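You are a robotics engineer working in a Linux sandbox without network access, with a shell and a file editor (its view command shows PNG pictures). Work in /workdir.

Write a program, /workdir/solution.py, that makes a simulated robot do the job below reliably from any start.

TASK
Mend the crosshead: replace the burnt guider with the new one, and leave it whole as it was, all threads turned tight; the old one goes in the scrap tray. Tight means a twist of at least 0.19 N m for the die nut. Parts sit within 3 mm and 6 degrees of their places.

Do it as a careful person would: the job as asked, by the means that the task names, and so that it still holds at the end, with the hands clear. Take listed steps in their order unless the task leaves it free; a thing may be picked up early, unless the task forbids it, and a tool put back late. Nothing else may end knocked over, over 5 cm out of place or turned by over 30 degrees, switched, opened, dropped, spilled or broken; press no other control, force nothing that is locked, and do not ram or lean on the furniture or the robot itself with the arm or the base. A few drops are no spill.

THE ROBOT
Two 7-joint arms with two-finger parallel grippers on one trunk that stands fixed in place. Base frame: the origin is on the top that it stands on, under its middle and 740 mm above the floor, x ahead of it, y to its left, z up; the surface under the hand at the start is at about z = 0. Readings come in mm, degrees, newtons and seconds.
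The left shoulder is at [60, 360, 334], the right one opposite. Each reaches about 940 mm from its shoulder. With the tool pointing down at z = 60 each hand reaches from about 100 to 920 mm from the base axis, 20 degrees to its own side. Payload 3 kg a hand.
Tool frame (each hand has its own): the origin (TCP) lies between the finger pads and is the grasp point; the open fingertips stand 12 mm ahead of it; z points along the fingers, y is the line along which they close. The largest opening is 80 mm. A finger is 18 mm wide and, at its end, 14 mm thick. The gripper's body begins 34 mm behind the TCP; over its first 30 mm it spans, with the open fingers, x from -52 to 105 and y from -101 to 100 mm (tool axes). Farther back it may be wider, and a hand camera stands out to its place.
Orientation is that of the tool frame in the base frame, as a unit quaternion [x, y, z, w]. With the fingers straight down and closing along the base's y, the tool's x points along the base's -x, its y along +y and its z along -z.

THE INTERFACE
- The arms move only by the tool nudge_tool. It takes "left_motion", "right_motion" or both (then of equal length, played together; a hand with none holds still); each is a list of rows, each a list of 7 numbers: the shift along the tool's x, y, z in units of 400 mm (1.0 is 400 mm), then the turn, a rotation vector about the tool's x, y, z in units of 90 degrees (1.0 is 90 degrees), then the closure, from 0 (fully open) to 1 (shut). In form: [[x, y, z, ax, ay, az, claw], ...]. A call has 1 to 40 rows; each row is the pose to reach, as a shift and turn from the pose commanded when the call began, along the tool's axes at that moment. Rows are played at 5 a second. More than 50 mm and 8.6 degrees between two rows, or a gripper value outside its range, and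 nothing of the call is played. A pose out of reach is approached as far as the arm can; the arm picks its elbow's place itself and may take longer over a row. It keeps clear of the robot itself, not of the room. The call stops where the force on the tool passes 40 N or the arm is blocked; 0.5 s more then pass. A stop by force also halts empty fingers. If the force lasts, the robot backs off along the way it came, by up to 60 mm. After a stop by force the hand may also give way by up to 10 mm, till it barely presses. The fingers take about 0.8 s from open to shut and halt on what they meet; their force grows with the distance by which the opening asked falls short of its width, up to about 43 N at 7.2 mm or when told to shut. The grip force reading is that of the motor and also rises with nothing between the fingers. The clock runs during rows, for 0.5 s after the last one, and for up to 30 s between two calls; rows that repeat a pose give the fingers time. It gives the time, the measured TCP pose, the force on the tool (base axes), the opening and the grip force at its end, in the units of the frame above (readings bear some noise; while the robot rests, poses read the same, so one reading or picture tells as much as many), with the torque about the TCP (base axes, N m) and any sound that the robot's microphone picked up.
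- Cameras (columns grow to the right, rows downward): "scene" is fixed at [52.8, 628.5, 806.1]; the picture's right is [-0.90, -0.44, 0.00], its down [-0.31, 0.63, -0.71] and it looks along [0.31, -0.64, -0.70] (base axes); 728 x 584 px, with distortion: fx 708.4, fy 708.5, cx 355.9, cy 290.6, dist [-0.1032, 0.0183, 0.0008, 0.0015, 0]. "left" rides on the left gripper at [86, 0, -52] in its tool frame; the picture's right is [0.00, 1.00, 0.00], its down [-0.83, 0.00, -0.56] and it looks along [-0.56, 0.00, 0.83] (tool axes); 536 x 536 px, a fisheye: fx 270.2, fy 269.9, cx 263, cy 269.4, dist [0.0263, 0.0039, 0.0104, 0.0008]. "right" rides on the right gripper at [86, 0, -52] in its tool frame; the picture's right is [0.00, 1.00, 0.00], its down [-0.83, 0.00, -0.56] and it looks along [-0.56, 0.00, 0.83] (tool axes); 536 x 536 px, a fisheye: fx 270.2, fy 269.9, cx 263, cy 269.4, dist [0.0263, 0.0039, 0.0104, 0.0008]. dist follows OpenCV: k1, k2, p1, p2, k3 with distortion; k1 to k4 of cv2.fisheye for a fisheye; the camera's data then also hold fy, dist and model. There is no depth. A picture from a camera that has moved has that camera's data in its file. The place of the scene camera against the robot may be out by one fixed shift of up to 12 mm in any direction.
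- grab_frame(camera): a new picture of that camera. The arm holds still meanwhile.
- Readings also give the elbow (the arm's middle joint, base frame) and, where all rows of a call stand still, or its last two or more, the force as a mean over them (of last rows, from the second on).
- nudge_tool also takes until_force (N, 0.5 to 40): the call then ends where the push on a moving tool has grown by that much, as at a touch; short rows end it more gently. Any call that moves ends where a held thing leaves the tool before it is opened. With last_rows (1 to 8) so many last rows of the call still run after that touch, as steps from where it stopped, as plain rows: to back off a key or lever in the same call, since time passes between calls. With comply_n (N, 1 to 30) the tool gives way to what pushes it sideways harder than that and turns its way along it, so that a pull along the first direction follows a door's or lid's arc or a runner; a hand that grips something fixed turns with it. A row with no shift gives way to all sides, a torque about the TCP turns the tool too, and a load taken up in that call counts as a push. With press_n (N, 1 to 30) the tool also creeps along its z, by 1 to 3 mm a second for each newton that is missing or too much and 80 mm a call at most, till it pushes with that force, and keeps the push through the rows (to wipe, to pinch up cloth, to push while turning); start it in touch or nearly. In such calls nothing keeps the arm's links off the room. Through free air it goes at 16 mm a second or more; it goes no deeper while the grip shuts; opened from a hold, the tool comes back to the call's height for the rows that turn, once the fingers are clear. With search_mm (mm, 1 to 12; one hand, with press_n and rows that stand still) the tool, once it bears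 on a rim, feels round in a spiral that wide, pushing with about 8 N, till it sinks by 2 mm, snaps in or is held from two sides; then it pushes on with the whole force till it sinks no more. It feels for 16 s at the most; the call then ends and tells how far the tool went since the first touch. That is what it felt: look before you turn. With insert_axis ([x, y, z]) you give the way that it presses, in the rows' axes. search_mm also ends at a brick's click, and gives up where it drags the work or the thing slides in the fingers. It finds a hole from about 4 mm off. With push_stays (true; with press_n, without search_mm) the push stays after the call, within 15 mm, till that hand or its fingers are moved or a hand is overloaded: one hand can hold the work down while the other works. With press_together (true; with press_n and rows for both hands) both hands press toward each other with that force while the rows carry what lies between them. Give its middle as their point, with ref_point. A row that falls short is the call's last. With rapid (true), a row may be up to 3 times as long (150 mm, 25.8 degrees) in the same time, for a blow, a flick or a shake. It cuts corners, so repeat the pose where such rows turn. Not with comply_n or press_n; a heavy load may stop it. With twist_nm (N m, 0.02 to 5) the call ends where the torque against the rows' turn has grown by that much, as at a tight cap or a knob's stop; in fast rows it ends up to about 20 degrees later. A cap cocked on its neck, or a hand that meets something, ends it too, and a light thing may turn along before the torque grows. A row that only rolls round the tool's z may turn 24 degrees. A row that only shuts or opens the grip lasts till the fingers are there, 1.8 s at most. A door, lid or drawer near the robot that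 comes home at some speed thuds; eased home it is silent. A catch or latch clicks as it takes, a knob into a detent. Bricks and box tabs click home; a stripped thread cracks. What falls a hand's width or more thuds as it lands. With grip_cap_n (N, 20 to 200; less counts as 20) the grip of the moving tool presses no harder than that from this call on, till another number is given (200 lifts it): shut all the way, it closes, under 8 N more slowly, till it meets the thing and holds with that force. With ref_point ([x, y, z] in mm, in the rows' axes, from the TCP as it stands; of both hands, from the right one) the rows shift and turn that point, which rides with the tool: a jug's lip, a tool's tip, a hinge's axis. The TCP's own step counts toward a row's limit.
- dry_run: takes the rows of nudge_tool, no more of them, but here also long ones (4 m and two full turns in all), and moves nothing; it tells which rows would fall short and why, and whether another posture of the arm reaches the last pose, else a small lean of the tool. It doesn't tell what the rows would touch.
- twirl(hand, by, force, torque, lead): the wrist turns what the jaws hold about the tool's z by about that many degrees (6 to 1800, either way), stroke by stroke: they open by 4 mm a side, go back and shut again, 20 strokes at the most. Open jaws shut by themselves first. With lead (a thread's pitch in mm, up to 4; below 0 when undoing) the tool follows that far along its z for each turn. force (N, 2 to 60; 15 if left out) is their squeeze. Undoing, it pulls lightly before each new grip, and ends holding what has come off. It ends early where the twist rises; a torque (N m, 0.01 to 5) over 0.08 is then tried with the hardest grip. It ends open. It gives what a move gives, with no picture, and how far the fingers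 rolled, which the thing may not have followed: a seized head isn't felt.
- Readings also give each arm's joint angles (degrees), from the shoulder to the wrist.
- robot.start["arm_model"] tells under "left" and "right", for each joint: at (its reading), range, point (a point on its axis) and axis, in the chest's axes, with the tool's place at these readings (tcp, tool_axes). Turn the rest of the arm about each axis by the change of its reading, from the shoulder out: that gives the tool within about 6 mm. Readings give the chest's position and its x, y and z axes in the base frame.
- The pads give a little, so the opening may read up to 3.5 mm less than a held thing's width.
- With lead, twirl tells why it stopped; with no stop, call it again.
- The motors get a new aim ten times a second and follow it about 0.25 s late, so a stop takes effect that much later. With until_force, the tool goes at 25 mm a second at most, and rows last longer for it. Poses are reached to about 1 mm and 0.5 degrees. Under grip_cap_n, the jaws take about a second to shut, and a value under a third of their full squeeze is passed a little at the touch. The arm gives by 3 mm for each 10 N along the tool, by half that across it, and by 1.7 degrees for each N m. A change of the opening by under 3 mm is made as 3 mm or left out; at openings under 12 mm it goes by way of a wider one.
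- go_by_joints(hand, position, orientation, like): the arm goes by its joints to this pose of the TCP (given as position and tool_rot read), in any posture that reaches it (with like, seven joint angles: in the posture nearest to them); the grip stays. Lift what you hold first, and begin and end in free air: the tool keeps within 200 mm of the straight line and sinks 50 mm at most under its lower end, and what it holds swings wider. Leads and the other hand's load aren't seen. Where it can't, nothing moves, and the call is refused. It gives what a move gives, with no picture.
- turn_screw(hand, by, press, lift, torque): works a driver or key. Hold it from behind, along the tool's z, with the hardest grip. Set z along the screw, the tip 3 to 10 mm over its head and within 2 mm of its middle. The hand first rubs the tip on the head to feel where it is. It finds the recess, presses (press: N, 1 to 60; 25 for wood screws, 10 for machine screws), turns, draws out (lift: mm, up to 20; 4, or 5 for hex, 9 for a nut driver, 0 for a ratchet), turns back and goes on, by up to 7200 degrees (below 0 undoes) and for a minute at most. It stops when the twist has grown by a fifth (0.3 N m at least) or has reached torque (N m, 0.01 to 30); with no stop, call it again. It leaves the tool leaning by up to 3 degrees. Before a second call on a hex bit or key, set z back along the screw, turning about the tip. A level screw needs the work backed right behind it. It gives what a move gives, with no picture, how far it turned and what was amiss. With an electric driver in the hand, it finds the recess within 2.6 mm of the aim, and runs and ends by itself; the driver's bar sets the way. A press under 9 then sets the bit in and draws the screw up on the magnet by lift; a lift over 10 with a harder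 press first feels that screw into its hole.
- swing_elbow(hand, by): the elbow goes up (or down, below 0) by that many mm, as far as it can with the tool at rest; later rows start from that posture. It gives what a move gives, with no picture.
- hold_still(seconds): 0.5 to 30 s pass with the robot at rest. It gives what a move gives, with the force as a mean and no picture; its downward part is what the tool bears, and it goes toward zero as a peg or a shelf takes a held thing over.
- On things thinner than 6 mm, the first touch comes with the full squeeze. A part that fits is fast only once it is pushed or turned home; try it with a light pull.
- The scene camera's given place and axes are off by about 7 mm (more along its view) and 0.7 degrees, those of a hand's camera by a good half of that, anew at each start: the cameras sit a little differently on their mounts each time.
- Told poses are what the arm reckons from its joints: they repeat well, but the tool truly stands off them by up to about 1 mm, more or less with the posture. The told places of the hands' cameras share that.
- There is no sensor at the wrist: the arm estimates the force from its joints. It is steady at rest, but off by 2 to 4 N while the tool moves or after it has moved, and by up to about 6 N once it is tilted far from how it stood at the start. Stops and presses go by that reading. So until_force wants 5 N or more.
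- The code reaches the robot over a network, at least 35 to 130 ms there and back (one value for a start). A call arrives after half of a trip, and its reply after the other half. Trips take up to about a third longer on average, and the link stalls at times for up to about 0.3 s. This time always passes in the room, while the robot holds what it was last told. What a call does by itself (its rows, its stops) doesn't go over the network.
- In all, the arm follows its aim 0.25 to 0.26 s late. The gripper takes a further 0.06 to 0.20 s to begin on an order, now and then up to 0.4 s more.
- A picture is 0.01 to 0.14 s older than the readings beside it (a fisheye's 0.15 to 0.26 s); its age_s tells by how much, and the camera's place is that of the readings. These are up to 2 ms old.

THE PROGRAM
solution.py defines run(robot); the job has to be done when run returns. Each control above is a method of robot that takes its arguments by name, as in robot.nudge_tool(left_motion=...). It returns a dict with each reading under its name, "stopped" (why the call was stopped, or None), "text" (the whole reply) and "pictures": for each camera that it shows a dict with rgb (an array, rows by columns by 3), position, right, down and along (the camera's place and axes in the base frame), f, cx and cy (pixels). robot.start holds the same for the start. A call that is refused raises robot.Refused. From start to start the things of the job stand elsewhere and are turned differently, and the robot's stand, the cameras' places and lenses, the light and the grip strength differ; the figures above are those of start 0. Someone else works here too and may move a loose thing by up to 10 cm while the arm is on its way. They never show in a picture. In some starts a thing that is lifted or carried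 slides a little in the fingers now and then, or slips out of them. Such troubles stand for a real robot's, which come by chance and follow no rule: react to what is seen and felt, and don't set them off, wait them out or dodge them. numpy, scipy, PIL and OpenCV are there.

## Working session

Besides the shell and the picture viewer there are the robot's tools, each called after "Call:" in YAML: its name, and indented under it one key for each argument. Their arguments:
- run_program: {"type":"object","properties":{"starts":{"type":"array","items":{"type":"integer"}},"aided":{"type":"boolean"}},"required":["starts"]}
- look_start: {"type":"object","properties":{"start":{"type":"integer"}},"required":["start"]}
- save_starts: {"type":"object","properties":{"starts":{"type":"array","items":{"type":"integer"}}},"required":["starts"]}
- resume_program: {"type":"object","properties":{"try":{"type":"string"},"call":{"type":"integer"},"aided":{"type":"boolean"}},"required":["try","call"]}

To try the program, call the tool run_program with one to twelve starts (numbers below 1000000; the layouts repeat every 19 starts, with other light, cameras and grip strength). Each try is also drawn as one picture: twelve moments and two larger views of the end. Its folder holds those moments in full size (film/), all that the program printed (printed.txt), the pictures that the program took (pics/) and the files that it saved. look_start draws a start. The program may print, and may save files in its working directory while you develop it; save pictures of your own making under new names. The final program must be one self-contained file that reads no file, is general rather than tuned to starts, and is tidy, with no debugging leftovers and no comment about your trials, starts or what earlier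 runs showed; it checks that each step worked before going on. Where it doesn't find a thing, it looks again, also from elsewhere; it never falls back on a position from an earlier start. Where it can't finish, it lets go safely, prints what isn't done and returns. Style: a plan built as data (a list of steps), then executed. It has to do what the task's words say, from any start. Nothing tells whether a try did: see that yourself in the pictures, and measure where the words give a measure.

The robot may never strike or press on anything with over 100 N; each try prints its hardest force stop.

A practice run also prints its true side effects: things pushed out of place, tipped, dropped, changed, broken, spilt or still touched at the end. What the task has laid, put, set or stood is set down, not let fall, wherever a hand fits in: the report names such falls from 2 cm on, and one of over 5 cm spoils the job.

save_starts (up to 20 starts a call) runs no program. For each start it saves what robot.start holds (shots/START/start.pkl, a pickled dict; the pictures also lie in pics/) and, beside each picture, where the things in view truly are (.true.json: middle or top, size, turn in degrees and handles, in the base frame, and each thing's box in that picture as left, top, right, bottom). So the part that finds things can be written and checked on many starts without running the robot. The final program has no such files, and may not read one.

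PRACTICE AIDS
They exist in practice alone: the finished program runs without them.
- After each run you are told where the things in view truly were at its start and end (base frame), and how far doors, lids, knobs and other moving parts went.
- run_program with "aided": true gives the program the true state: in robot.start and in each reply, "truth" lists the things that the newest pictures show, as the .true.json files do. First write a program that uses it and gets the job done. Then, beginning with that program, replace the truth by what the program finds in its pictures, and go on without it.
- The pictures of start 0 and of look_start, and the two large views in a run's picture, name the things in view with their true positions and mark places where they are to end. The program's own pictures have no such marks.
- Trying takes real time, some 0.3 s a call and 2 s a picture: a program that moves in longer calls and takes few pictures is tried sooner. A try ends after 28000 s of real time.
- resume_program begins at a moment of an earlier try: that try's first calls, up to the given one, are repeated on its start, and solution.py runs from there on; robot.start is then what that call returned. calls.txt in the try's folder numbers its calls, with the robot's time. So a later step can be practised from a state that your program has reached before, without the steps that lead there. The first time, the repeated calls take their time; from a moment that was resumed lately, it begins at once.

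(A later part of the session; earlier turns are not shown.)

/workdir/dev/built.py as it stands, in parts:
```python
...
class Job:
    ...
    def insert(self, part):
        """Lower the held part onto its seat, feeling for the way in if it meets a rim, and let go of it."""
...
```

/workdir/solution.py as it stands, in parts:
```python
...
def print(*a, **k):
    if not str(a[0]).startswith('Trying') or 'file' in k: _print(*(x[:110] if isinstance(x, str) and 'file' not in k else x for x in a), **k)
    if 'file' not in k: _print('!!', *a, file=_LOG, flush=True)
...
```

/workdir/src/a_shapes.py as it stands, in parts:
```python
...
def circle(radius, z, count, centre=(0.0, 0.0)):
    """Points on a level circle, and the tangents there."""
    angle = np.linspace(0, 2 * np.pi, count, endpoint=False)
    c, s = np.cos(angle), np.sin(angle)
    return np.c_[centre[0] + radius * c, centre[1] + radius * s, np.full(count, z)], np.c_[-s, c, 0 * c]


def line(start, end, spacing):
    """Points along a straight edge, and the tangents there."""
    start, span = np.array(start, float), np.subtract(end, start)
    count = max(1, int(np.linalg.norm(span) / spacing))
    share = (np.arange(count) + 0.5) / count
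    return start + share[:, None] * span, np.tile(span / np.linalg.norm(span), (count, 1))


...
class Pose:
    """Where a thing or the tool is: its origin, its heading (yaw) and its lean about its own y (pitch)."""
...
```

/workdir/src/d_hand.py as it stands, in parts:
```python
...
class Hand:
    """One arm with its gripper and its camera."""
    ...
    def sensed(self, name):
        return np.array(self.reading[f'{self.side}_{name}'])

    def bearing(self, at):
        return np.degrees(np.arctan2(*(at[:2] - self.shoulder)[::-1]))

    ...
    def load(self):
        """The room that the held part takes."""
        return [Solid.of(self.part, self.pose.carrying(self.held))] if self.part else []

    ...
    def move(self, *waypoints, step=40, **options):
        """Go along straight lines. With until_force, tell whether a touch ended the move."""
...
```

```bash
cd /workdir; cat dev/debug.py dev/build.py; cat dev/l.sh dev/sum.py dev/slips.py; ls runs | tail -15
```

```text
# ======== development wrapper (not part of the final program)
import pickle as _pk, time as _tm, sys as _sys, traceback as _tb, copy as _cp
np.set_printoptions(suppress=True, precision=1, linewidth=220)
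_LOG = open('log.txt', 'w'); _S = {'n': 0, 'truth': {}, 'job': None, 'calls': 0}
def log(*a): print(*a, file=_LOG, flush=True)
def _tr(rep):
    for t in rep.get('truth', []) or []:
        o = _S['truth'].get(t['name']); _S['truth'][t['name']] = t
        if 'centre' in t and (not o or np.abs(np.subtract(o['centre'], t['centre'])).max() > 1 or abs(o['tilt'] - t['tilt']) > 1):
            _S.setdefault('ch', []).append(f"{t['name']} {[int(v) for v in t['centre']]} y{t['yaw']:.0f} t{t['tilt']}")
    if _S.get('ch'): log('      T', '; '.join(_S['ch'])); _S['ch'] = []
class _Spy:
    def __init__(s, r): s.r, s.start, s.Refused = r, r.start, r.Refused; _tr(r.start)
    def __getattr__(s, name):
        def call(**kw):
            j = _S['job']
            if DROP and name == 'nudge_tool' and 'right_motion' in kw:
                rng = _S.setdefault('rng', np.random.default_rng(int(s.r.start['pictures']['right']['rgb'].sum()) + SEED))
                if not j.hand.part: _S['due'] = None
                elif _S.get('due') is None: _S['due'] = int(rng.integers(1, 34)) if rng.random() < DROP.get(j.hand.part.name, 0) and _S.setdefault('nd', 0) < MAXDROPS else 10 ** 6
                if j.hand.part and _S['due'] < len(kw['right_motion']) and 'press_n' not in kw:
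                    rows = [list(r) for r in kw['right_motion']]; k = _S['due']; _S['nd'] += 1; _S['due'] = 10 ** 6
                    rows = (rows + rows[-1:] * 3)[:min(k + 3, 40)]
                    for r in rows[k:]: r[6] = max(0, 1 - (j.hand.gripped + 5) / 80)
                    s.r.nudge_tool(right_motion=rows); _S['calls'] += 1
                    kw = dict(right_motion=[[0] * 6 + [1]] * 4); log('!! FORCED DROP', j.hand.part.name, 'row', k, 'in', _S['stack'])
                elif j.hand.part: _S['due'] = max(0, _S['due'] - len(kw['right_motion']))
            rep = getattr(s.r, name)(**kw); _S['calls'] += 1
            if name == 'grab_frame': _S['n'] += 1; log(f"  #{_S['calls']} picture {_S['n']}")
            elif name == 'dry_run':
                if 'fall short' in rep['text']: _S['dry'] = _S.get('dry', 0) + 1
            else:
                if _S.get('dry'): log('   dry runs short:', _S.pop('dry'))
                h = 'left' if 'left_motion' in kw or kw.get('hand') == 'left' else 'right'
                M = Rotation.from_quat(rep[h + '_tool_rot']).as_matrix() @ FLIP
                opt = 'UNWIND' if name == 'go_by_joints' else {k: v for k, v in kw.items() if 'motion' not in k and k != 'insert_axis'}
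                extra = [x for x in rep['text'].split('\n') if not x.startswith(('t:', 'left_', 'right_', 'chest', 'stop')) and 'joints allow' not in x and 'head pan' not in x]
                log(f"  #{_S['calls']} {h[0]} t{rep['t']} n{len(kw.get(h + '_motion', []))} {opt or ''} p{rep[h + '_position']} y{np.degrees(np.arctan2(-M[0,1], M[1,1])):.0f} p{np.degrees(np.arctan2(-M[2,0], M[2,2])):.1f} F{rep[h + '_contact_force']} Mz{rep[h + '_moment'][2]} w{rep[h + '_grip_width']} f{rep[h + '_finger_force']} q{[int(a) for a in rep[h + '_joint angles']]}", (rep['stopped'] or '')[:130], extra or '')
            _tr(rep)
            return rep
        return call
def _fmt(v):
    if isinstance(v, Pose): return f'P({v.at} y{v.yaw:.0f} p{v.pitch:.1f})'
    if isinstance(v, Part): return v.name
    if isinstance(v, Finder): return v.part.name
    if isinstance(v, Fit): return f'Fit({v.values} m{v.match:.2f})'
    if isinstance(v, Grasp): return f'G({_fmt(v.hand)} o{v.opening:.0f} held {_fmt(v.held)})'
    if isinstance(v, tuple): return ' '.join(map(_fmt, v))
    if isinstance(v, (float, np.floating)): return f'{v:.2f}'
    return str(v) if isinstance(v, (np.ndarray, str, int, bool, np.bool_, Exception)) or v is None else ''
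def _wrap(owner, name, pre=False):
    f = owner[name] if isinstance(owner, dict) else getattr(owner, name)
    def g(*a, **k):
        if pre and name != 'travel': log('>>', name, _fmt(a))
        _S.setdefault('stack', []).append(name)
        try: r = f(*a, **k)
        finally: _S['stack'].pop()
        if not pre: log('   ', name, _fmt(a), '->', _fmt(r))
        return r
    owner.__setitem__(name, g) if isinstance(owner, dict) else setattr(owner, name, g)
_fs = fit_shape
def fit_shape(views, shape, *a, **k):
    r = _fs(views, shape, *a, **k)
    top = (_S.get('stack') or [''])[-1]
    if top in ('sight_head', 'height_on_head') or (top == 'fit_load' and a[1][2] < 1):
        if top != 'fit_load': log('       fit', top, _fmt(r))
        v = views[0]; key = (_S['n'])
        if _S.get('key') != key: _S['key'] = key; _S['im'] = cv2.resize(v.data['rgb'][:, :, ::-1], None, fx=2, fy=2, interpolation=cv2.INTER_CUBIC); _S['best'] = None
        if top != 'height_on_head' or _S['best'] is None:
            P = r.pose.to_base(shape.edges(r.pose.to_own(v.eye))[0]); P = P[~v.blind(P)]
            for u in v.project(P): cv2.circle(_S['im'], tuple(np.round(((u + .5) * 2 - .5) * 4).astype(int)), 3, (0, 255, 255) if top == 'sight_head' else (255, 0, 255), -1, cv2.LINE_AA, 2)
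            if top == 'height_on_head': _S['best'] = 1
            cv2.imwrite(f'fit{key:02d}.jpg', _S['im'])
    return r
for _n in ('find_slab', 'fit_head', 'fit_load'): _wrap(globals(), _n)
_wrap(Finder, 'anywhere'); _wrap(Finder, 'near')
for _n in ('sight_head', 'height_on_head', 'choose_grasp', 'placing', 'is_bare', 'twist_home'):
    if hasattr(Job, _n): _wrap(Job, _n)
for _n in ('recover', 'search', 'take', 'retrieve', 'park', 'insert', 'travel', 'unload', 'make_room'):
    if hasattr(Job, _n): _wrap(Job, _n, True)
_look = Hand.look
def _look2(self):
    v = _look(self); j = _S['job']
    _pk.dump(dict(pic=v.data, hand=(v.hand.at, v.hand.yaw, v.hand.pitch), opening=v.opening, mount=self.mount, state=_state(j), truth=_S['truth']), open(f"view{_S['n']:02d}.pkl", 'wb'))
    return v
Hand.look = _look2
def _P(p): return p and (p.at, p.yaw, p.pitch)
def _state(j):
    b = j.bench
    return dict(head=_P(b.head), tray=_P(b.tray), holder=_P(b.holder), leaflet=_P(b.leaflet), fitted=[p.name for p in b.fitted], loose={p.name: _P(q) for p, q in b.loose.items()},
                tight=b.nut_tight, part=j.hand.part and j.hand.part.name, held=_P(j.hand.held), mount=j.hand.mount, opening=j.hand.opening, gripped=j.hand.gripped)
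def _restore(j, s):
    U = lambda p: p and Pose(*p); N = {p.name: p for p in (NUT, RING, DIE, CARRIER, BURNT, NEW)}; b = j.bench
    b.head, b.tray, b.holder, b.leaflet = (U(s[k]) for k in ('head', 'tray', 'holder', 'leaflet'))
    b.fitted = [N[n] for n in s['fitted']]; b.loose = {N[n]: U(p) for n, p in s['loose'].items()}; b.nut_tight = s['tight']
    j.hand.gripped = s.get('gripped', 0)
    j.hand.part, j.hand.held, j.hand.mount, j.hand.opening = N.get(s['part']), U(s['held']), s['mount'], s['opening']
_co = carry_out
def carry_out(job, step, arguments):
    _S['job'] = job
    if RESUME and not _S.get('resumed'): _S['resumed'] = 1; _restore(job, _pk.loads(RESUME[1]))
    k = [i for i, e in enumerate(_FULL) if e[1] is step and list(e[2:]) == list(arguments)][0]
    log(f"==== step {k} {_FULL[k][0]} (after call {_S['calls']}, t {job.hand.reading['t']})")
    _pk.dump(_state(job), open(f'state{k}.pkl', 'wb'))
    return _co(job, step, arguments)
_FULL = list(PLAN)
_print = print
def print(*a, **k):
    if not str(a[0]).startswith('Trying') or 'file' in k: _print(*(x[:110] if isinstance(x, str) and 'file' not in k else x for x in a), **k)
    if 'file' not in k: _print('!!', *a, file=_LOG, flush=True)
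_run = run
def run(robot):
    if RESUME: PLAN[:] = PLAN[RESUME[0]:]
    if UNTIL: PLAN[:] = [e for e in PLAN if _FULL.index(e) < UNTIL]
    try: _run(_Spy(robot))
    except Exception as e: log(_tb.format_exc()); print('CRASH', repr(e)[:150], [(f.name, f.lineno) for f in _tb.extract_tb(e.__traceback__)][-2:])
    print('cpu', round(_tm.process_time()), 'calls', _S['calls'], 'pics', _S['n'])
# usage: build.py [final | until=N | resume=run_dir:step]
import sys, glob
src = ''.join(open(f).read() for f in sorted(glob.glob('/workdir/src/*.py')))
args = dict((a.split('=') + [1])[:2] for a in sys.argv[1:])
if 'final' not in args:
    res = None
    DROP = dict(zip(('die nut', 'pressure ring', 'crosshead die', 'die carrier', 'burnt guider', 'new guider'), map(float, args['drop'].split(',')))) if 'drop' in args else None
    if 'resume' in args:
        d, k = args['resume'].split(':'); res = (int(k), open(f'/workdir/runs/{d}/state{k}.pkl', 'rb').read())
        print([l for l in open(f'/workdir/runs/{d}/log.txt') if l.startswith(f'==== step {k} ')])
    src += open('/workdir/dev/debug.py').read() + f"RESUME = {res!r}\nUNTIL = {int(args.get('until', 0))}\nDROP = {DROP!r}\nSEED = {int(args.get('seed', 0))}\nMAXDROPS = {int(args.get('max', 2))}\n"
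compile(src, 'solution.py', 'exec')
open('/workdir/solution.py', 'w').write(src)
#!/bin/bash
# usage: l.sh RUN [from-pattern] [lines] : the log without the noise
f=/workdir/runs/$1/log.txt
awk -v p="${2:-}" 'p=="" || $0~p {s=1} s' $f | grep -v "^       fit\|placing.*None\|find_slab\|picture [0-9]" | if [ -n "$V" ]; then cat; else grep -v "^  #"; fi | cut -c1-${W:-190} | head -${3:-70}
# usage: sum.py prefix  : short account of each run
import sys, glob, re
for d in sorted(sum((glob.glob(f'/workdir/runs/{a}*') for a in sys.argv[1:]), [])):
    L = open(d + '/log.txt').read().split('\n')
    print(d.split('/')[-1], f"L{int(d.split('start')[-1]) % 19}", 'searches', sum('search_mm' in l for l in L), '|', ' | '.join(l[3:110].replace('Trying again: ', '') for l in L if l.startswith('!!')))
import glob,re,sys
for f in sorted(sum((glob.glob(f'/workdir/runs/{a}*/log.txt') for a in sys.argv[1:]), [])):
    L=open(f).read().split('\n')
    for i,l in enumerate(L):
        forced = 'FORCED' in l
        if forced or 'left the tool' in l and not any('FORCED' in x for x in L[max(0,i-3):i+1]):
            step=[x for x in L[:i] if x.startswith('====')]
            T=[x.strip()[:100] for x in L[i+1:i+9] if x.strip().startswith('T ')]
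            print(f.split('/')[3], 'F' if forced else 'R', step[-1][5:35] if step else '', '|', re.search(r'p\[[^\]]*\]',L[i + forced]).group(0), '|', ' >> '.join(T[-1:]))
        if 'passed its limit' in l: print(f.split('/')[3], '40N', [x for x in L[:i] if x.startswith('====')][-1][5:35], l[:120])
030_start109
031_start109
032_start100
032_start101
032_start106
032_start107
032_start110
032_start115
032_start123
032_start126
032_start129
032_start39
032_start74
032_start84
033_start115
```

```bash
cd /workdir; python dev/sum.py 033; ls -la runs/033_start115 | head -8; ls -la src; python dev/build.py
```

```text
total 1016
drwxr-xr-x   4 agent agent   4096 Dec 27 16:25 .
drwxr-xr-x 117 agent agent   4096 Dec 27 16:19 ..
-rw-r--r--   1 agent agent  12785 Jan  1  1970 calls.txt
drwxr-xr-x   2 agent agent   4096 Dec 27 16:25 film
-rw-r--r--   1 agent agent 925326 Jan  1  1970 film.png
drwxr-xr-x   2 agent agent   4096 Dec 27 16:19 pics
-rw-r--r--   1 agent agent    901 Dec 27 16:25 printed.txt
total 92
drwxr-xr-x 2 agent agent  4096 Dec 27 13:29 .
drwxr-xr-x 9 agent agent  4096 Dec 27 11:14 ..
-rw-r--r-- 1 agent agent  9566 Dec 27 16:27 a_shapes.py
-rw-r--r-- 1 agent agent 10417 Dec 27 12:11 b_vision.py
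-rw-r--r-- 1 agent agent 13086 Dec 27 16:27 c_bench.py
-rw-r--r-- 1 agent agent  9526 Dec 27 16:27 d_hand.py
-rw-r--r-- 1 agent agent 32225 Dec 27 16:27 e_job.py
Traceback (most recent call last):
  File "/workdir/dev/sum.py", line 4, in <module>
    L = open(d + '/log.txt').read().split('\n')
        ~~~~^^^^^^^^^^^^^^^^
FileNotFoundError: [Errno 2] No such file or directory: '/workdir/runs/033_start115/log.txt'
```

Call:
run_program:
  starts: [115,30]
  aided: true

```text
start 115: the program ran to its end; ended at 627 s after 355 calls; force stops 0; side effects: none; picture: runs/034_start115/film.png
truly, at the start (base frame, mm): new guider middle [302.0, 85.0, 9.0], turned -82.0 degrees; crosshead die middle [205.0, 150.0, 130.0], turned -90.0 degrees; pressure ring middle [205.0, 150.0, 139.0], turned -90.0 degrees; die nut middle [205.0, 150.0, 115.0], turned -90.0 degrees; scrap top [284.0, -112.0, 4.0], turned -93.0 degrees; leaflet middle [459.0, 51.0, 133.0], turned -88.0 degrees
truly, at the end (base frame, mm): new guider middle [205.0, 150.0, 99.0], turned 122.0 degrees; crosshead die middle [206.0, 150.0, 130.0], turned 144.0 degrees; pressure ring middle [206.0, 150.0, 139.0], turned -90.0 degrees; die nut middle [205.0, 150.0, 115.0], turned -91.0 degrees; burnt guider middle [284.0, -113.0, 29.0], turned -121.0 degrees; scrap top [284.0, -112.0, 4.0], turned -93.0 degrees; leaflet middle [464.0, 50.0, 133.0], turned -87.0 degrees; scrap tray middle [284.0, -112.0, 18.0], turned -93.0 degrees
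The crosshead is mended.
cpu 63 calls 355 pics 45

start 30: the program ran to its end; ended at 464 s after 278 calls; force stops 0; side effects: none; picture: runs/034_start30/film.png
truly, at the start (base frame, mm): new guider middle [359.0, -11.0, 9.0], turned 1.0 degrees; crosshead die middle [305.0, 100.0, 130.0], turned -90.0 degrees; pressure ring middle [305.0, 100.0, 139.0], turned -90.0 degrees; die nut middle [305.0, 100.0, 115.0], turned -90.0 degrees; scrap top [172.0, -68.0, 4.0], turned -85.0 degrees; leaflet middle [629.0, 16.0, 133.0], turned -93.0 degrees
truly, at the end (base frame, mm): new guider middle [305.0, 100.0, 99.0], turned 40.0 degrees; crosshead die middle [305.0, 99.0, 130.0], turned -86.0 degrees; pressure ring middle [305.0, 99.0, 139.0], turned -90.0 degrees; die nut middle [305.0, 100.0, 115.0], turned -99.0 degrees; burnt guider middle [174.0, -69.0, 29.0], turned -45.0 degrees; scrap top [172.0, -68.0, 4.0], turned -85.0 degrees; scrap tray middle [172.0, -68.0, 18.0], turned -85.0 degrees; leaflet middle [629.0, 16.0, 133.0], turned -93.0 degrees
The crosshead is mended.
cpu 31 calls 278 pics 33
```

```bash
cd /workdir; cat runs/033_start115/printed.txt; python dev/sum.py 034; grep -n "leaflet" runs/034_start115/log.txt | cut -c1-200
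```

```text
700  . . . . . . .                   # # # # # # # #
660  . . . . . . .                   # # # # # # # #
620  . . . . . . #                   # # # # # # # #
580  . . . . . # # # # # # # # # # # # # # # # # # #
540  . . . . # # # # # # # # # # # # # # # # # # # #
500  . . . . # # # # # # # # # # # # # # # # # # # #
460  . . . # # # # # # # # # # # # # # # # # # # # #
420  . . . # # # # # # # # # # # # # # # # # # # # #
380  . . # # # # # # # # # # # # # # # # # # # # # #
340  . . # # # # # # # # # # # # # # # # # # # # # #
300  . # # # # # # # # # # # # # # # # # . . . . . .
260  . . . # # # # # # # # # # # # # . . . . . . . .
220  . . . . # # # # # # # # # # # . . . . . . . . .
180  . . . . . # # # # # # # # # # . . . . . . . . .
140  . . . . . . . # # # # # # . . . . . . . . . . .
100  . . . . . . . # # + + + # . . . . . . . . . . .
 60  . . . . . . . # # . . . . . . . . . . . . . . .
034_start115 L1 searches 1 | the new guider has slipped from the fingers. | the new guider cannot be brought to its seat as it is held. | the die carrier has slipped from the fingers. | The crosshead is mended. | cpu 63 calls 355 pics 45
034_start30 L11 searches 1 | The crosshead is mended. | cpu 31 calls 278 pics 33
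1:      T new guider [302, 85, 9] y-82 t90; crosshead die [205, 150, 130] y-90 t0; pressure ring [205, 150, 139] y-90 t0; die nut [205, 150, 115] y-90 t0; leaflet [459, 51, 133] y-88 t0
348:      T leaflet [466, 51, 137] y-88 t3
350:      T leaflet [464, 50, 133] y-87 t0
```

View /workdir/runs/034_start115/film.png

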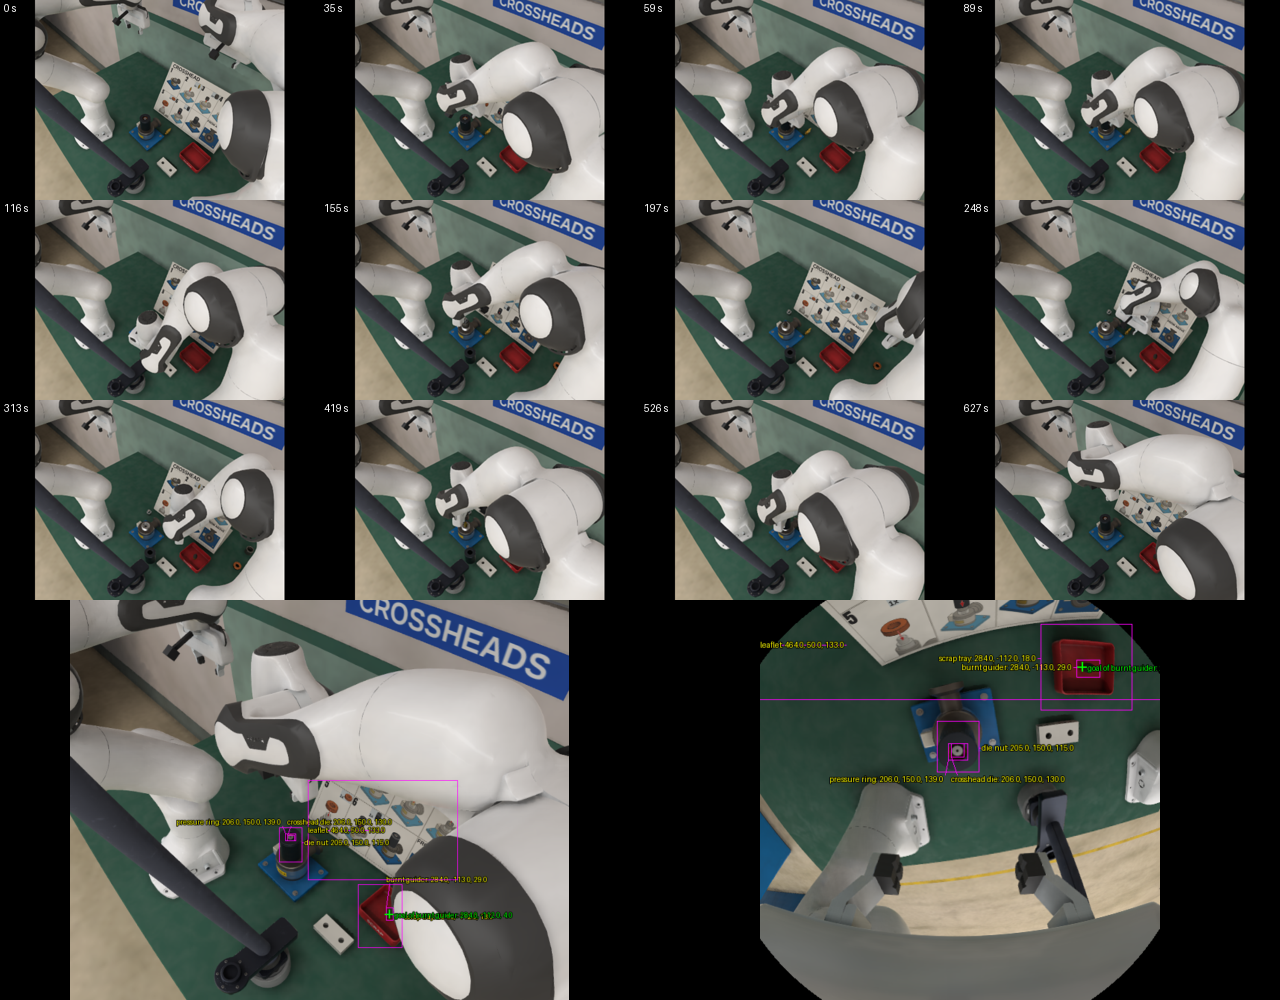

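```bash
cd /workdir; sed -n 255,375p runs/034_start115/log.txt | grep -v "^       fit\|placing.*None\|find_slab" | cut -c1-215
```

```text
  #153 picture 21
    anywhere new guider -> P([312.9  81.    9. ] y360 p90.0) 0.84
>> take  new guider
    choose_grasp  new guider P([312.9  81.    9. ] y360 p90.0) -> G(P([337.9  81.1  13.5] y0 p0.0) o46 held P([-25.    0.   -4.5] y0 p90.0))
  #156 r t288.4 n33  p[338.5, 81.3, 93.0] y0 p0.1 F[-0.7, -0.9, 1.4] Mz0.01 w45.9 f0.1 q[42, 20, 13, 132, -10, 28, 65]  
  #157 picture 22
    near new guider P([312.9  81.    9. ] y360 p90.0) -> P([312.7  80.9   9. ] y361 p90.0) 0.78
  #158 r t289.7 n2  p[337.1, 81.2, 93.1] y1 p0.1 F[-0.6, -0.8, 0.9] Mz-0.01 w45.9 f0.1 q[42, 20, 14, 133, -10, 27, 64]  
  #159 r t293.6 n3 {'until_force': 8} p[337.7, 80.9, 12.9] y1 p-0.3 F[-1.4, -1.3, 0.8] Mz-0.05 w45.9 f0.1 q[46, 32, 8, 130, -15, 18, 68]  
  #160 r t295.0 n1 {'grip_cap_n': 200} p[337.8, 81.0, 13.3] y1 p-0.1 F[-1.3, -1.1, 0.8] Mz-0.08 w16.5 f37.1 q[46, 32, 9, 130, -15, 18, 68]  
  #161 r t296.6 n5  p[337.9, 80.5, 94.5] y1 p-0.1 F[-0.1, -2.1, 1.4] Mz-0.11 w16.5 f37.6 q[43, 20, 13, 132, -10, 27, 64]  
      T new guider [335, 81, 90] y91 t90
>> insert  new guider
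>> park 
    placing  P([295.  20.   9.] y0 p90.0) -> P([295.   20.   13.5] y135 p0.0)
  #164 r t301.7 n20  p[295.2, 20.3, 94.9] y135 p-0.0 F[-0.5, -1.0, 0.9] Mz-0.01 w16.5 f37.4 q[14, 14, 39, 146, -24, 23, -59]  
      T new guider [297, 18, 91] y-134 t90
  #165 picture 23
    is_bare   [295.  20.   9.] -> True
  #166 r t302.8 n2  p[295.3, 20.1, 94.7] y135 p-0.0 F[-0.2, -1.2, 0.7] Mz0.0 w16.5 f36.5 q[14, 14, 39, 146, -24, 23, -59]  
  #167 r t305.9 n4 {'until_force': 7} p[294.2, 19.2, 37.1] y135 p-0.0 F[-0.5, -0.9, 0.5] Mz0.03 w16.5 f37.3 q[24, 24, 27, 143, -38, 17, -48]  
      T new guider [296, 17, 33] y-134 t90
  #168 r t308.1 n8 {'until_force': 7} p[294.5, 20.1, 16.8] y135 p-0.0 F[0.2, -1.3, 1.3] Mz0.05 w16.5 f37.2 q[26, 28, 24, 141, -44, 16, -44]  
      T new guider [297, 18, 12] y-134 t90
  #169 r t310.2 n8 {'until_force': 7} p[295.7, 20.1, 13.4] y135 p-0.1 F[-0.9, -1.5, 2.3] Mz0.01 w16.5 f37.0 q[26, 29, 24, 141, -43, 16, -44] stopped in row 7 (right hand): the force on the tool changed by as much as
      T new guider [298, 18, 9] y-134 t90
  #170 r t311.1 n1  p[295.7, 20.1, 13.3] y135 p-0.1 F[-0.6, -1.0, 1.1] Mz0.02 w30.7 f0.1 q[26, 29, 24, 141, -43, 16, -44]  
  #171 r t312.7 n5  p[295.3, 20.5, 93.2] y135 p-0.1 F[-0.6, -1.6, 0.5] Mz-0.24 w30.7 f0.0 q[12, 15, 41, 146, -26, 23, -58]  
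!! Trying again: the new guider cannot be brought to its seat as it is held.
>> recover  the new guider cannot be brought to its seat as it is held
  #172 r t313.7 n1  p[295.3, 20.6, 93.1] y135 p-0.1 F[-0.5, -1.5, 0.6] Mz-0.23 w44.6 f0.1 q[12, 15, 41, 146, -26, 23, -58]  
  #173 r t314.7 n2  p[295.3, 20.6, 93.1] y135 p-0.1 F[-0.5, -1.7, 0.5] Mz-0.25 w44.6 f0.1 q[12, 15, 41, 146, -26, 23, -58]  
>> take  new guider
    choose_grasp  new guider P([313.4   2.4   9. ] y135 p90.0) -> G(P([289.9  25.9  16.2] y135 p25.0) o46 held P([-27.1   0.  -20.5] y0 p65.0))
  #176 r t317.3 n9  p[290.0, 25.0, 95.6] y135 p25.0 F[0.6, -0.8, 0.5] Mz-0.08 w44.6 f0.0 q[31, 17, 32, 138, -47, 47, -31]  
  #177 picture 24
    near new guider P([313.4   2.4   9. ] y135 p90.0) -> P([316.3   1.    9. ] y136 p90.0) 0.79
  #178 r t318.7 n2  p[292.0, 24.7, 95.7] y136 p25.4 F[0.7, -0.3, 0.8] Mz-0.09 w44.6 f0.2 q[31, 17, 32, 137, -48, 47, -32]  
  #179 r t322.7 n3 {'until_force': 8} p[292.7, 24.6, 16.0] y136 p24.9 F[0.4, -0.7, 0.2] Mz-0.06 w44.6 f0.0 q[35, 30, 25, 133, -60, 43, -21]  
  #180 r t324.4 n1 {'grip_cap_n': 200} p[292.8, 24.5, 16.0] y136 p24.9 F[0.3, -0.9, 0.3] Mz-0.05 w16.8 f37.5 q[35, 30, 25, 133, -60, 43, -21]  
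  #181 r t325.9 n5  p[293.2, 24.1, 97.0] y136 p24.9 F[0.0, -0.7, -0.3] Mz-0.16 w16.8 f37.1 q[31, 17, 32, 138, -48, 46, -32]  
      T new guider [299, 19, 90] y-134 t90
>> insert  new guider
    placing  P([206.2 149.9  99. ] y0 p0.0) -> P([206.2 142.7 107.2] y90 p-65.0)
  #184 r t330.8 n20  p[204.7, 142.4, 143.4] y90 p-65.0 F[-1.3, 0.6, 0.4] Mz0.12 w16.8 f36.7 q[24, 16, 43, 143, 154, 38, -179]  
      T new guider [205, 150, 136] y122 t0
  #185 picture 25
    fit_load  new guider P([-27.1   0.  -20.5] y0 p65.0) True -> Fit([ 1.8 -1.   0.   0. ] m0.56)
    fit_load  new guider P([-27.1   0.  -20.5] y0 p65.0) False -> Fit([ 1.1 -0.6  0.8  5.4] m0.69)
    sight_head   -> P([205.8 150.1   0. ] y-0 p0.0)
  #186 r t332.2 n2  p[205.1, 142.3, 129.8] y90 p-65.0 F[-1.7, 0.9, 0.5] Mz0.0 w16.8 f36.6 q[23, 19, 43, 142, 154, 39, -183]  
      T new guider [205, 150, 122] y122 t0
  #187 r t334.6 n9 {'until_force': 7} p[205.1, 142.5, 108.6] y90 p-65.2 F[-1.4, 0.1, 0.4] Mz-0.01 w16.8 f36.5 q[25, 23, 41, 142, 155, 41, -187]  
      T new guider [205, 150, 101] y122 t0
  #188 r t336.4 n8 {'until_force': 7} p[204.9, 142.6, 106.4] y90 p-65.2 F[-1.2, -0.3, 1.4] Mz0.0 w16.8 f36.6 q[25, 24, 40, 142, 155, 41, -187] stopped in row 7 (right hand): the force on the tool changed by as much 
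      T new guider [205, 150, 99] y122 t0
  #189 r t337.4 n1  p[204.9, 142.5, 106.3] y90 p-65.2 F[-1.4, -0.1, 0.9] Mz-0.01 w30.7 f0.2 q[25, 24, 40, 142, 155, 41, -187]  
  #190 r t339.2 n6  p[204.5, 142.4, 223.3] y90 p-65.2 F[0.7, 0.5, 1.3] Mz0.03 w30.7 f0.1 q[22, -1, 49, 145, 147, 33, -159]  
  #192 r t343.8 n12  p[206.8, 149.9, 154.1] y90 p0.0 F[-0.2, -1.1, 1.9] Mz0.01 w30.7 f0.2 q[92, 13, -18, 131, 7, 36, -21]  
  #193 picture 26
    sight_head   -> P([206.3 149.9   0. ] y-0 p0.0)
    height_on_head  new guider  -> -0.36
==== step 8 fit the die carrier (after call 193, t 343.8)
>> take  die carrier
    choose_grasp  die carrier P([ 504.7 -280.     0. ] y75 p0.0) -> G(P([ 504.7 -280.    30.5] y75 p0.0) o66 held P([  0.    0.  -30.5] y0 p-0.0))
  #196 r t350.1 n24  p[504.5, -281.1, 93.0] y75 p0.3 F[0.7, -0.5, 0.9] Mz-0.08 w65.7 f0.1 q[61, 18, -46, 145, 30, 25, -86]  
  #197 picture 27
    near die carrier P([ 504.7 -280.     0. ] y75 p0.0) -> P([ 504.7 -281.3    0. ] y75 p0.0) 0.70
  #198 r t351.3 n2  p[504.3, -281.1, 93.1] y75 p-0.1 F[1.0, -0.5, 0.9] Mz-0.07 w65.7 f0.1 q[60, 18, -45, 145, 31, 25, -87]  
  #199 r t354.6 n3 {'until_force': 8} p[505.1, -281.1, 31.0] y75 p-0.1 F[-0.1, -0.3, 1.3] Mz-0.07 w65.7 f0.1 q[49, 28, -31, 141, 46, 20, -99]  ['the right forearm leant on something, up to 18 N']
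      T leaflet [466, 51, 137] y-88 t3
  #200 r t355.8 n1 {'grip_cap_n': 200} p[504.2, -280.5, 30.6] y75 p-0.2 F[0.0, 0.2, 0.9] Mz-0.1 w37.6 f36.9 q[49, 28, -31, 141, 46, 20, -99]  ['the right forearm leant on something, up to 9 N']
      T leaflet [464, 50, 133] y-87 t0
  #201 r t357.1 n5  p[504.8, -280.6, 111.7] y75 p-0.1 F[-0.3, -1.9, 0.8] Mz-0.24 w0.0 f29.2 q[65, 14, -51, 145, 26, 26, -84] stopped in row 5 (right hand): the held thing left the tool; the commanded pose is now the
!! Trying again: the die carrier has slipped from the fingers.
>> recover  the die carrier has slipped from the fingers
>> unload 
  #202 r t358.5 n4  p[504.8, -280.7, 111.6] y75 p-0.0 F[-0.2, -1.6, 0.9] Mz-0.19 w0.0 f28.2 q[65, 15, -51, 145, 26, 27, -84]  
  #203 r t359.5 n1  p[504.8, -280.7, 111.6] y75 p-0.0 F[-0.3, -1.6, 0.8] Mz-0.19 w13.9 f0.0 q[65, 15, -51, 145, 26, 27, -84]  
  #204 r t360.5 n2  p[504.8, -280.7, 111.6] y75 p-0.0 F[-0.3, -1.7, 0.8] Mz-0.2 w13.9 f0.0 q[65, 15, -51, 145, 26, 27, -84]  
>> retrieve  die carrier
>> search  die carrier [ 504.8 -280.6  111.7]
  #206 r t366.8 n27  p[505.4, -281.1, 220.1] y-75 p0.2 F[-0.5, -1.1, 1.3] Mz-0.01 w13.9 f0.0 q[44, -7, -35, 144, -6, 42, 89]  
  #207 picture 28
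  #209 r t371.1 n16  p[504.4, -280.1, 220.1] y10 p0.4 F[0.1, -1.1, 1.5] Mz-0.01 w13.9 f0.0 q[57, -9, -48, 144, -10, 43, 7]  
  #210 picture 29
  #212 r t376.1 n15  p[505.0, -280.4, 219.7] y100 p-0.1 F[0.3, 0.1, 0.5] Mz-0.1 w13.9 f0.1 q[72, -13, -62, 144, -17, 43, -76]  
  #213 picture 30
  #214 r t378.1 n6  p[504.3, -280.9, 420.3] y100 p-0.1 F[0.7, -0.6, -0.3] Mz-0.1 w13.9 f0.0 q[65, -30, -46, 125, -21, 77, -71]  
  #215 r t380.1 n0 UNWIND p[299.5, -80.0, 420.2] y94 p0.1 F[0.6, -1.0, 1.1] Mz-0.14 w13.9 f0.1 q[50, -34, 0, 138, 0, 75, -44]  
  #217 r t383.8 n15  p[504.2, -280.5, 218.8] y-175 p-0.2 F[0.2, -1.8, 1.0] Mz-0.06 w13.9 f0.0 q[58, -9, -49, 144, -10, 42, -166]  
  #218 picture 31
    anywhere die carrier -> P([ 506.3 -280.8    0. ] y0 p0.0) 0.79
>> take  die carrier
```

```bash
cd /workdir; cat src/a_shapes.py src/b_vision.py src/c_bench.py src/d_hand.py > solution.py; cat >> solution.py <<'EOF'

def run(robot):
    h = Hand(robot, 'right'); o = Hand(robot, 'left')
    o.move(Pose(np.array([300.0, 560.0, 400.0])))
    def show(tag):
        p = h.pose
        print(tag, 't', h.reading['t'], np.round(p.at, 1), round(p.yaw), round(p.pitch, 1), [int(a) for a in h.sensed('joint angles')], h.sensed('elbow'), 'dev', round(p.yaw - h.bearing(p.at) + h.sensed('joint angles')[6]), h.reading['stopped'])
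    def swing(by):
        try:
            h.reading = robot.swing_elbow(hand='right', by=by)
        except robot.Refused as r:
            print('refused', r)
        show(f'swing {by}')
        print([x for x in h.reading['text'].split('\n') if not x.startswith(('t:', 'left_', 'right_', 'chest'))])
    P = lambda x, y, z, yaw, pitch=0: Pose(np.array([x, y, z], float), yaw, pitch)
    h.move(P(205, 150, 300, 90)); show('a'); swing(100)
    h.move(P(205, 150, 200, 90, -65)); show('b'); swing(100)
    h.move(P(205, 150, 200, 90, 0)); show('c')
    h.move(P(505, -281, 200, 75)); show('d'); swing(100); swing(100)
    h.move(P(505, -281, 93, 75)); show('e'); swing(30)
    h.move(P(505, -281, 93, 190)); show('f'); swing(100)
    h.move(P(505, -281, 93, -70)); show('g'); swing(100)
    h.move(P(505, -281, 200, -70), P(200, -60, 200, 200), P(200, -60, 100, 200)); show('h'); swing(100)
EOF
python -c "
import pickle
s=pickle.load(open('shots/1/start.pkl','rb'))
for j in s['arm_model']['right']['joints'] if isinstance(s['arm_model']['right'],dict) and 'joints' in s['arm_model']['right'] else [s['arm_model']['right']]: print(j)
"
```

```text
{'at': [31.53, 7.75, 4.75, 101.45, -0.65, 70.87, 36.46], 'range': [[-164.0, 164.0], [-99.0, 99.0], [-164.0, 164.0], [6.0, 174.0], [-164.0, 164.0], [-33.0, 179.0], [-209.0, 119.0]], 'point': [[60.0, -360.0, 0.0], [60.0, -360.0, 0.0], [96.3, -337.7, 313.1], [162.2, -289.3, 302.1], [476.2, -58.4, 253.9], [476.2, -58.4, 253.9], [546.9, -6.1, 146.8]], 'axis': [[0.0, 0.0, 1.0], [-0.523, 0.8523, 0.0], [0.1149, 0.0705, 0.9909], [-0.5912, 0.8065, 0.0112], [0.7596, 0.5614, -0.3283], [-0.5942, 0.8043, 0.0004], [-0.0008, -0.0001, -1.0]], 'slides': [False, False, False, False, False, False, False], 'tcp': [546.9, -6.1, 46.8], 'tool_axes': [[-1.0, 0.0001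, 0.0008], [0.0001, 1.0, -0.0001], [-0.0008, -0.0001, -1.0]]}
```

Call:
run_program:
  starts: [30]
  aided: true

```text
start 30: the program ran to its end; ended at 45 s after 18 calls; force stops 0; side effects: none; picture: runs/035_start30/film.png
truly, at the start (base frame, mm): new guider middle [359.0, -11.0, 9.0], turned 1.0 degrees; crosshead die middle [305.0, 100.0, 130.0], turned -90.0 degrees; pressure ring middle [305.0, 100.0, 139.0], turned -90.0 degrees; die nut middle [305.0, 100.0, 115.0], turned -90.0 degrees; scrap top [172.0, -68.0, 4.0], turned -85.0 degrees; leaflet middle [629.0, 16.0, 133.0], turned -93.0 degrees
truly, at the end (base frame, mm): new guider middle [359.0, -11.0, 9.0], turned 1.0 degrees; crosshead die middle [305.0, 100.0, 130.0], turned -90.0 degrees; pressure ring middle [305.0, 100.0, 139.0], turned -90.0 degrees; die nut middle [305.0, 100.0, 115.0], turned -90.0 degrees; scrap top [172.0, -68.0, 4.0], turned -85.0 degrees; scrap tray middle [172.0, -68.0, 18.0], turned -85.0 degrees; leaflet middle [629.0, 16.0, 133.0], turned -93.0 degrees
a t 5.3 [204.1 150.1 300.2] 90 0.3 [46, -1, 27, 124, 0, 56, -15] [  79. -285.  651.] dev 0 None
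swing 100 t 6.3 [204.6 149.7 300.2] 90 0.2 [46, -1, 27, 124, 0, 56, -15] [  79. -285.  651.] dev 0 None
['right hand out of reach, approached as far as the arm can: row 1']
b t 9.2 [205.3 150.7 199.3] 90 -65.2 [54, 4, 16, 143, 150, 35, -164] [  99.1 -264.1  644.1] dev -148 None
swing 100 t 10.1 [205.3 151.  199.5] 90 -65.2 [54, 4, 16, 143, 150, 35, -164] [  99.1 -264.1  644.1] dev -148 None
['right hand out of reach, approached as far as the arm can: row 1']
c t 13.1 [205.1 148.9 200.2] 90 -0.1 [63, 7, 10, 130, -2, 41, -14] [ 101.  -244.7  637. ] dev 2 None
d t 16.6 [ 504.  -281.4  200.8] 75 0.2 [36, -4, -26, 145, -3, 39, -62] [ 119.2 -362.   655. ] dev 3 None
swing 100 t 17.6 [ 503.8 -280.9  200.8] 75 0.2 [36, -4, -26, 145, -3, 38, -62] [ 119.2 -362.   655. ] dev 3 None
['right hand out of reach, approached as far as the arm can: row 1']
swing 100 t 18.5 [ 503.8 -281.   200.8] 75 0.2 [36, -4, -26, 145, -3, 38, -62] [ 119.2 -362.   655. ] dev 3 None
['right hand out of reach, approached as far as the arm can: row 1']
e t 20.0 [ 504.7 -280.8   92.7] 75 0.2 [34, 12, -21, 146, 12, 22, -73] [ 197.9 -304.1  625.2] dev -9 None
swing 30 t 20.9 [ 504.8 -280.7   92.8] 75 0.2 [34, 12, -21, 146, 12, 22, -73] [ 197.9 -304.1  625.2] dev -9 None
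['right hand out of reach, approached as far as the arm can: row 1']
f t 24.7 [ 505.7 -281.    93. ] 190 0.2 [15, 11, -5, 146, 3, 21, -182] [ 202.1 -328.1  626.1] dev -2 None
swing 100 t 25.6 [ 505.6 -280.9   92.9] 190 0.2 [15, 11, -5, 146, 3, 21, -182] [ 202.1 -328.1  626.1] dev -2 None
['right hand out of reach, approached as far as the arm can: row 1']
g t 33.0 [ 504.8 -281.2   93.2] -70 0.2 [62, 18, -47, 144, 33, 26, 56] [ 185.  -250.   615.1] dev -24 None
swing 100 t 34.1 [ 504.8 -281.5   93.1] -70 0.1 [55, 16, -40, 145, 26, 24, 60] [ 190.  -269.   620.1] dev -19 None
['right hand out of reach, approached as far as the arm can: row 1']
h t 44.0 [199.  -59.  100.2] 200 -0.3 [140, -24, -90, 163, -57, 28, -95] [ 213.9 -380.1  622. ] dev 39 None
swing 100 t 45.3 [199.6 -58.4  99.9] 200 -0.3 [134, -11, -79, 166, -35, 19, -111] [ 151.2 -337.9  646.8] dev 24 None
['right hand out of reach, approached as far as the arm can: row 1']
```

```bash
cd /workdir; grep -l "leant\|struck\|bumped" runs/*/log.txt | wc -l; ls runs/*/log.txt | wc -l; grep -H "leant\|struck\|bumped" runs/0{2,3}*/log.txt | cut -c1-230 | head -30
cat > dev/fk.py <<'EOF'
import pickle, numpy as np
from scipy.spatial.transform import Rotation as R
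M = pickle.load(open('/workdir/shots/1/start.pkl','rb'))['arm_model']['right']
def fk(q):
    P = np.array(M['point'] + [M['tcp']], float); A = np.array(M['axis'], float)
    for i in range(7):
        r = R.from_rotvec(A[i] * (q[i] - M['at'][i]), degrees=True)
        P[i+1:] = r.apply(P[i+1:] - P[i]) + P[i]
        if i < 6: A[i+1:] = r.apply(A[i+1:])
    return P + [0, 0, 334], A
if __name__ == '__main__':
    np.set_printoptions(suppress=True, precision=2)
    P, A = fk([49, 28, -31, 141, 46, 20, -99]); print(P, A)
EOF
python dev/fk.py
```

```text
1
82
runs/034_start115/log.txt:  #199 r t354.6 n3 {'until_force': 8} p[505.1, -281.1, 31.0] y75 p-0.1 F[-0.1, -0.3, 1.3] Mz-0.07 w65.7 f0.1 q[49, 28, -31, 141, 46, 20, -99]  ['the right forearm leant on something, up to 18 N']
runs/034_start115/log.txt:  #200 r t355.8 n1 {'grip_cap_n': 200} p[504.2, -280.5, 30.6] y75 p-0.2 F[0.0, 0.2, 0.9] Mz-0.1 w37.6 f36.9 q[49, 28, -31, 141, 46, 20, -99]  ['the right forearm leant on something, up to 9 N']
[[  60.   -360.    334.  ]
 [  60.   -360.    334.  ]
 [ 157.29 -248.03  613.  ]
 [ 230.37 -228.79  579.89]
 [ 425.06 -244.73  239.2 ]
 [ 425.06 -244.73  239.2 ]
 [ 506.39 -278.58  132.22]
 [ 506.72 -277.9    32.22]] [[ 0.    0.    1.  ]
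 [-0.75  0.66  0.  ]
 [ 0.31  0.35  0.88]
 [-0.35  0.91 -0.24]
 [ 0.32 -0.13 -0.94]
 [ 0.39  0.92  0.01]
 [ 0.    0.01 -1.  ]]
```

```bash
cd /workdir; tail -4 runs/034_start115/log.txt | cut -c1-200; ls runs/034_start115/film runs/034_start115/pics | head -30; cat > dev/t24.py <<'EOF'
import sys, pickle, cv2, numpy as np
sys.path.insert(0, '/workdir/dev')
from fk import fk
ims = []
for n in (1, 5, 9):
    s = pickle.load(open(f'/workdir/shots/{n}/start.pkl', 'rb')); p = s['pictures']['scene']
    P, A = fk(s['right_joint angles'])
    im = cv2.resize(p['rgb'][:, :, ::-1], None, fx=1, fy=1).copy()
    Rm = np.array([p['right'], p['down'], p['along']], float)
    def pr(x):
        c = Rm @ (x - p['position']); u, _ = cv2.projectPoints(c[None], np.zeros(3), np.zeros(3), np.array([[p['f'], 0, p['cx']], [0, p['fy'], p['cy']], [0, 0, 1.]]), np.array(p['dist'], float)); return tuple(int(v) for v in u.ravel())
    for k, col in ((0, (0, 255, 255)), (130, (0, 0, 255)), (-130, (255, 0, 0))):
        cv2.circle(im, pr(P[5] + k * A[5]), 5, col, -1); print(n, k, pr(P[5] + k * A[5]))
    ims.append(im)
cv2.imwrite('/tmp/m.png', np.hstack(ims[:2]))
EOF
python dev/t24.py
```

```text
==== step 13 withdraw (after call 354, t 624.8)
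  #355 r t626.6 n5  p[206.2, 149.4, 330.3] y167 p-0.1 F[0.2, -2.2, 0.8] Mz-0.12 w66.0 f0.1 q[71, -2, 2, 122, 0, 60, -92]  
!! The crosshead is mended.
!! cpu 63 calls 355 pics 45
runs/034_start115/film:
00_0s.png
01_35s.png
02_59s.png
03_89s.png
04_116s.png
05_155s.png
06_197s.png
07_248s.png
08_313s.png
09_419s.png
10_526s.png
11_627s.png

runs/034_start115/pics:
000_left.json
000_left.png
000_right.json
000_right.png
000_scene.json
000_scene.png
003_right.json
003_right.png
006_right.json
006_right.png
010_right.json
010_right.png
013_right.json
013_right.png
017_right.json
1 0 (466, 12)
1 130 (387, 34)
1 -130 (534, -4)
5 0 (448, -156)
5 130 (332, -123)
5 -130 (594, -194)
9 0 (717, 42)
9 130 (580, 64)
9 -130 (840, 23)
```

```bash
cd /workdir; cat > dev/t24.py <<'EOF'
import sys, json, cv2, numpy as np
sys.path.insert(0, '/workdir/dev')
from fk import fk
p = json.load(open('/workdir/runs/034_start115/pics/000_scene.json'))
im = cv2.imread('/workdir/runs/034_start115/film/11_627s.png'); print(im.shape, p.keys())
P, A = fk([71, -2, 2, 122, 0, 60, -92])
Rm = np.array([p['right'], p['down'], p['along']], float)
sc = im.shape[1] / 728
def pr(x):
    c = Rm @ (x - p['position']); u, _ = cv2.projectPoints(c[None], np.zeros(3), np.zeros(3), np.array([[p['f'], 0, p['cx']], [0, p['fy'], p['cy']], [0, 0, 1.]]), np.array(p['dist'], float)); return tuple(int(v * sc) for v in u.ravel())
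for k, col in ((0, (0, 255, 255)), (50, (0, 0, 255)), (130, (0, 0, 255)), (-50, (255, 0, 0)), (-130, (255, 0, 0))):
    cv2.circle(im, pr(P[5] + k * A[5]), 5, col, -1)
cv2.line(im, pr(P[5]), pr(P[3]), (0, 255, 0)); cv2.line(im, pr(P[7]), pr(P[7] + [0, 0, 260]), (0, 255, 0))
cv2.imwrite('/tmp/m.png', im)
EOF
python dev/t24.py
```

```text
(400, 640, 3) dict_keys(['position', 'right', 'down', 'along', 'f', 'cx', 'cy', 'fy', 'dist', 'model', 'age_s'])
```

View /tmp/m.png

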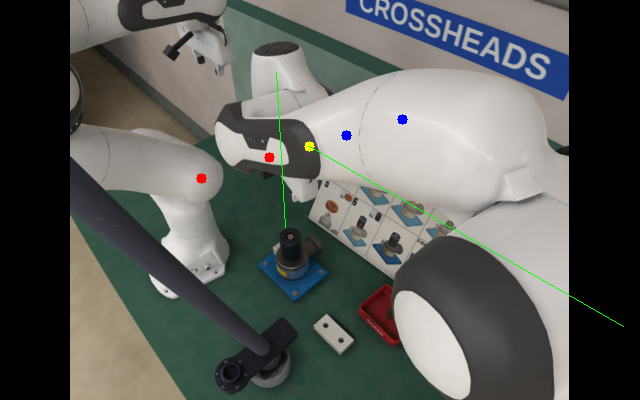

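```bash
cd /workdir; sed -i 's|^sc = .*|im = cv2.resize(im[:, 70:570], (728, 584)); sc = 1|' dev/t24.py; python dev/t24.py
```

```text
(400, 640, 3) dict_keys(['position', 'right', 'down', 'along', 'f', 'cx', 'cy', 'fy', 'dist', 'model', 'age_s'])
```

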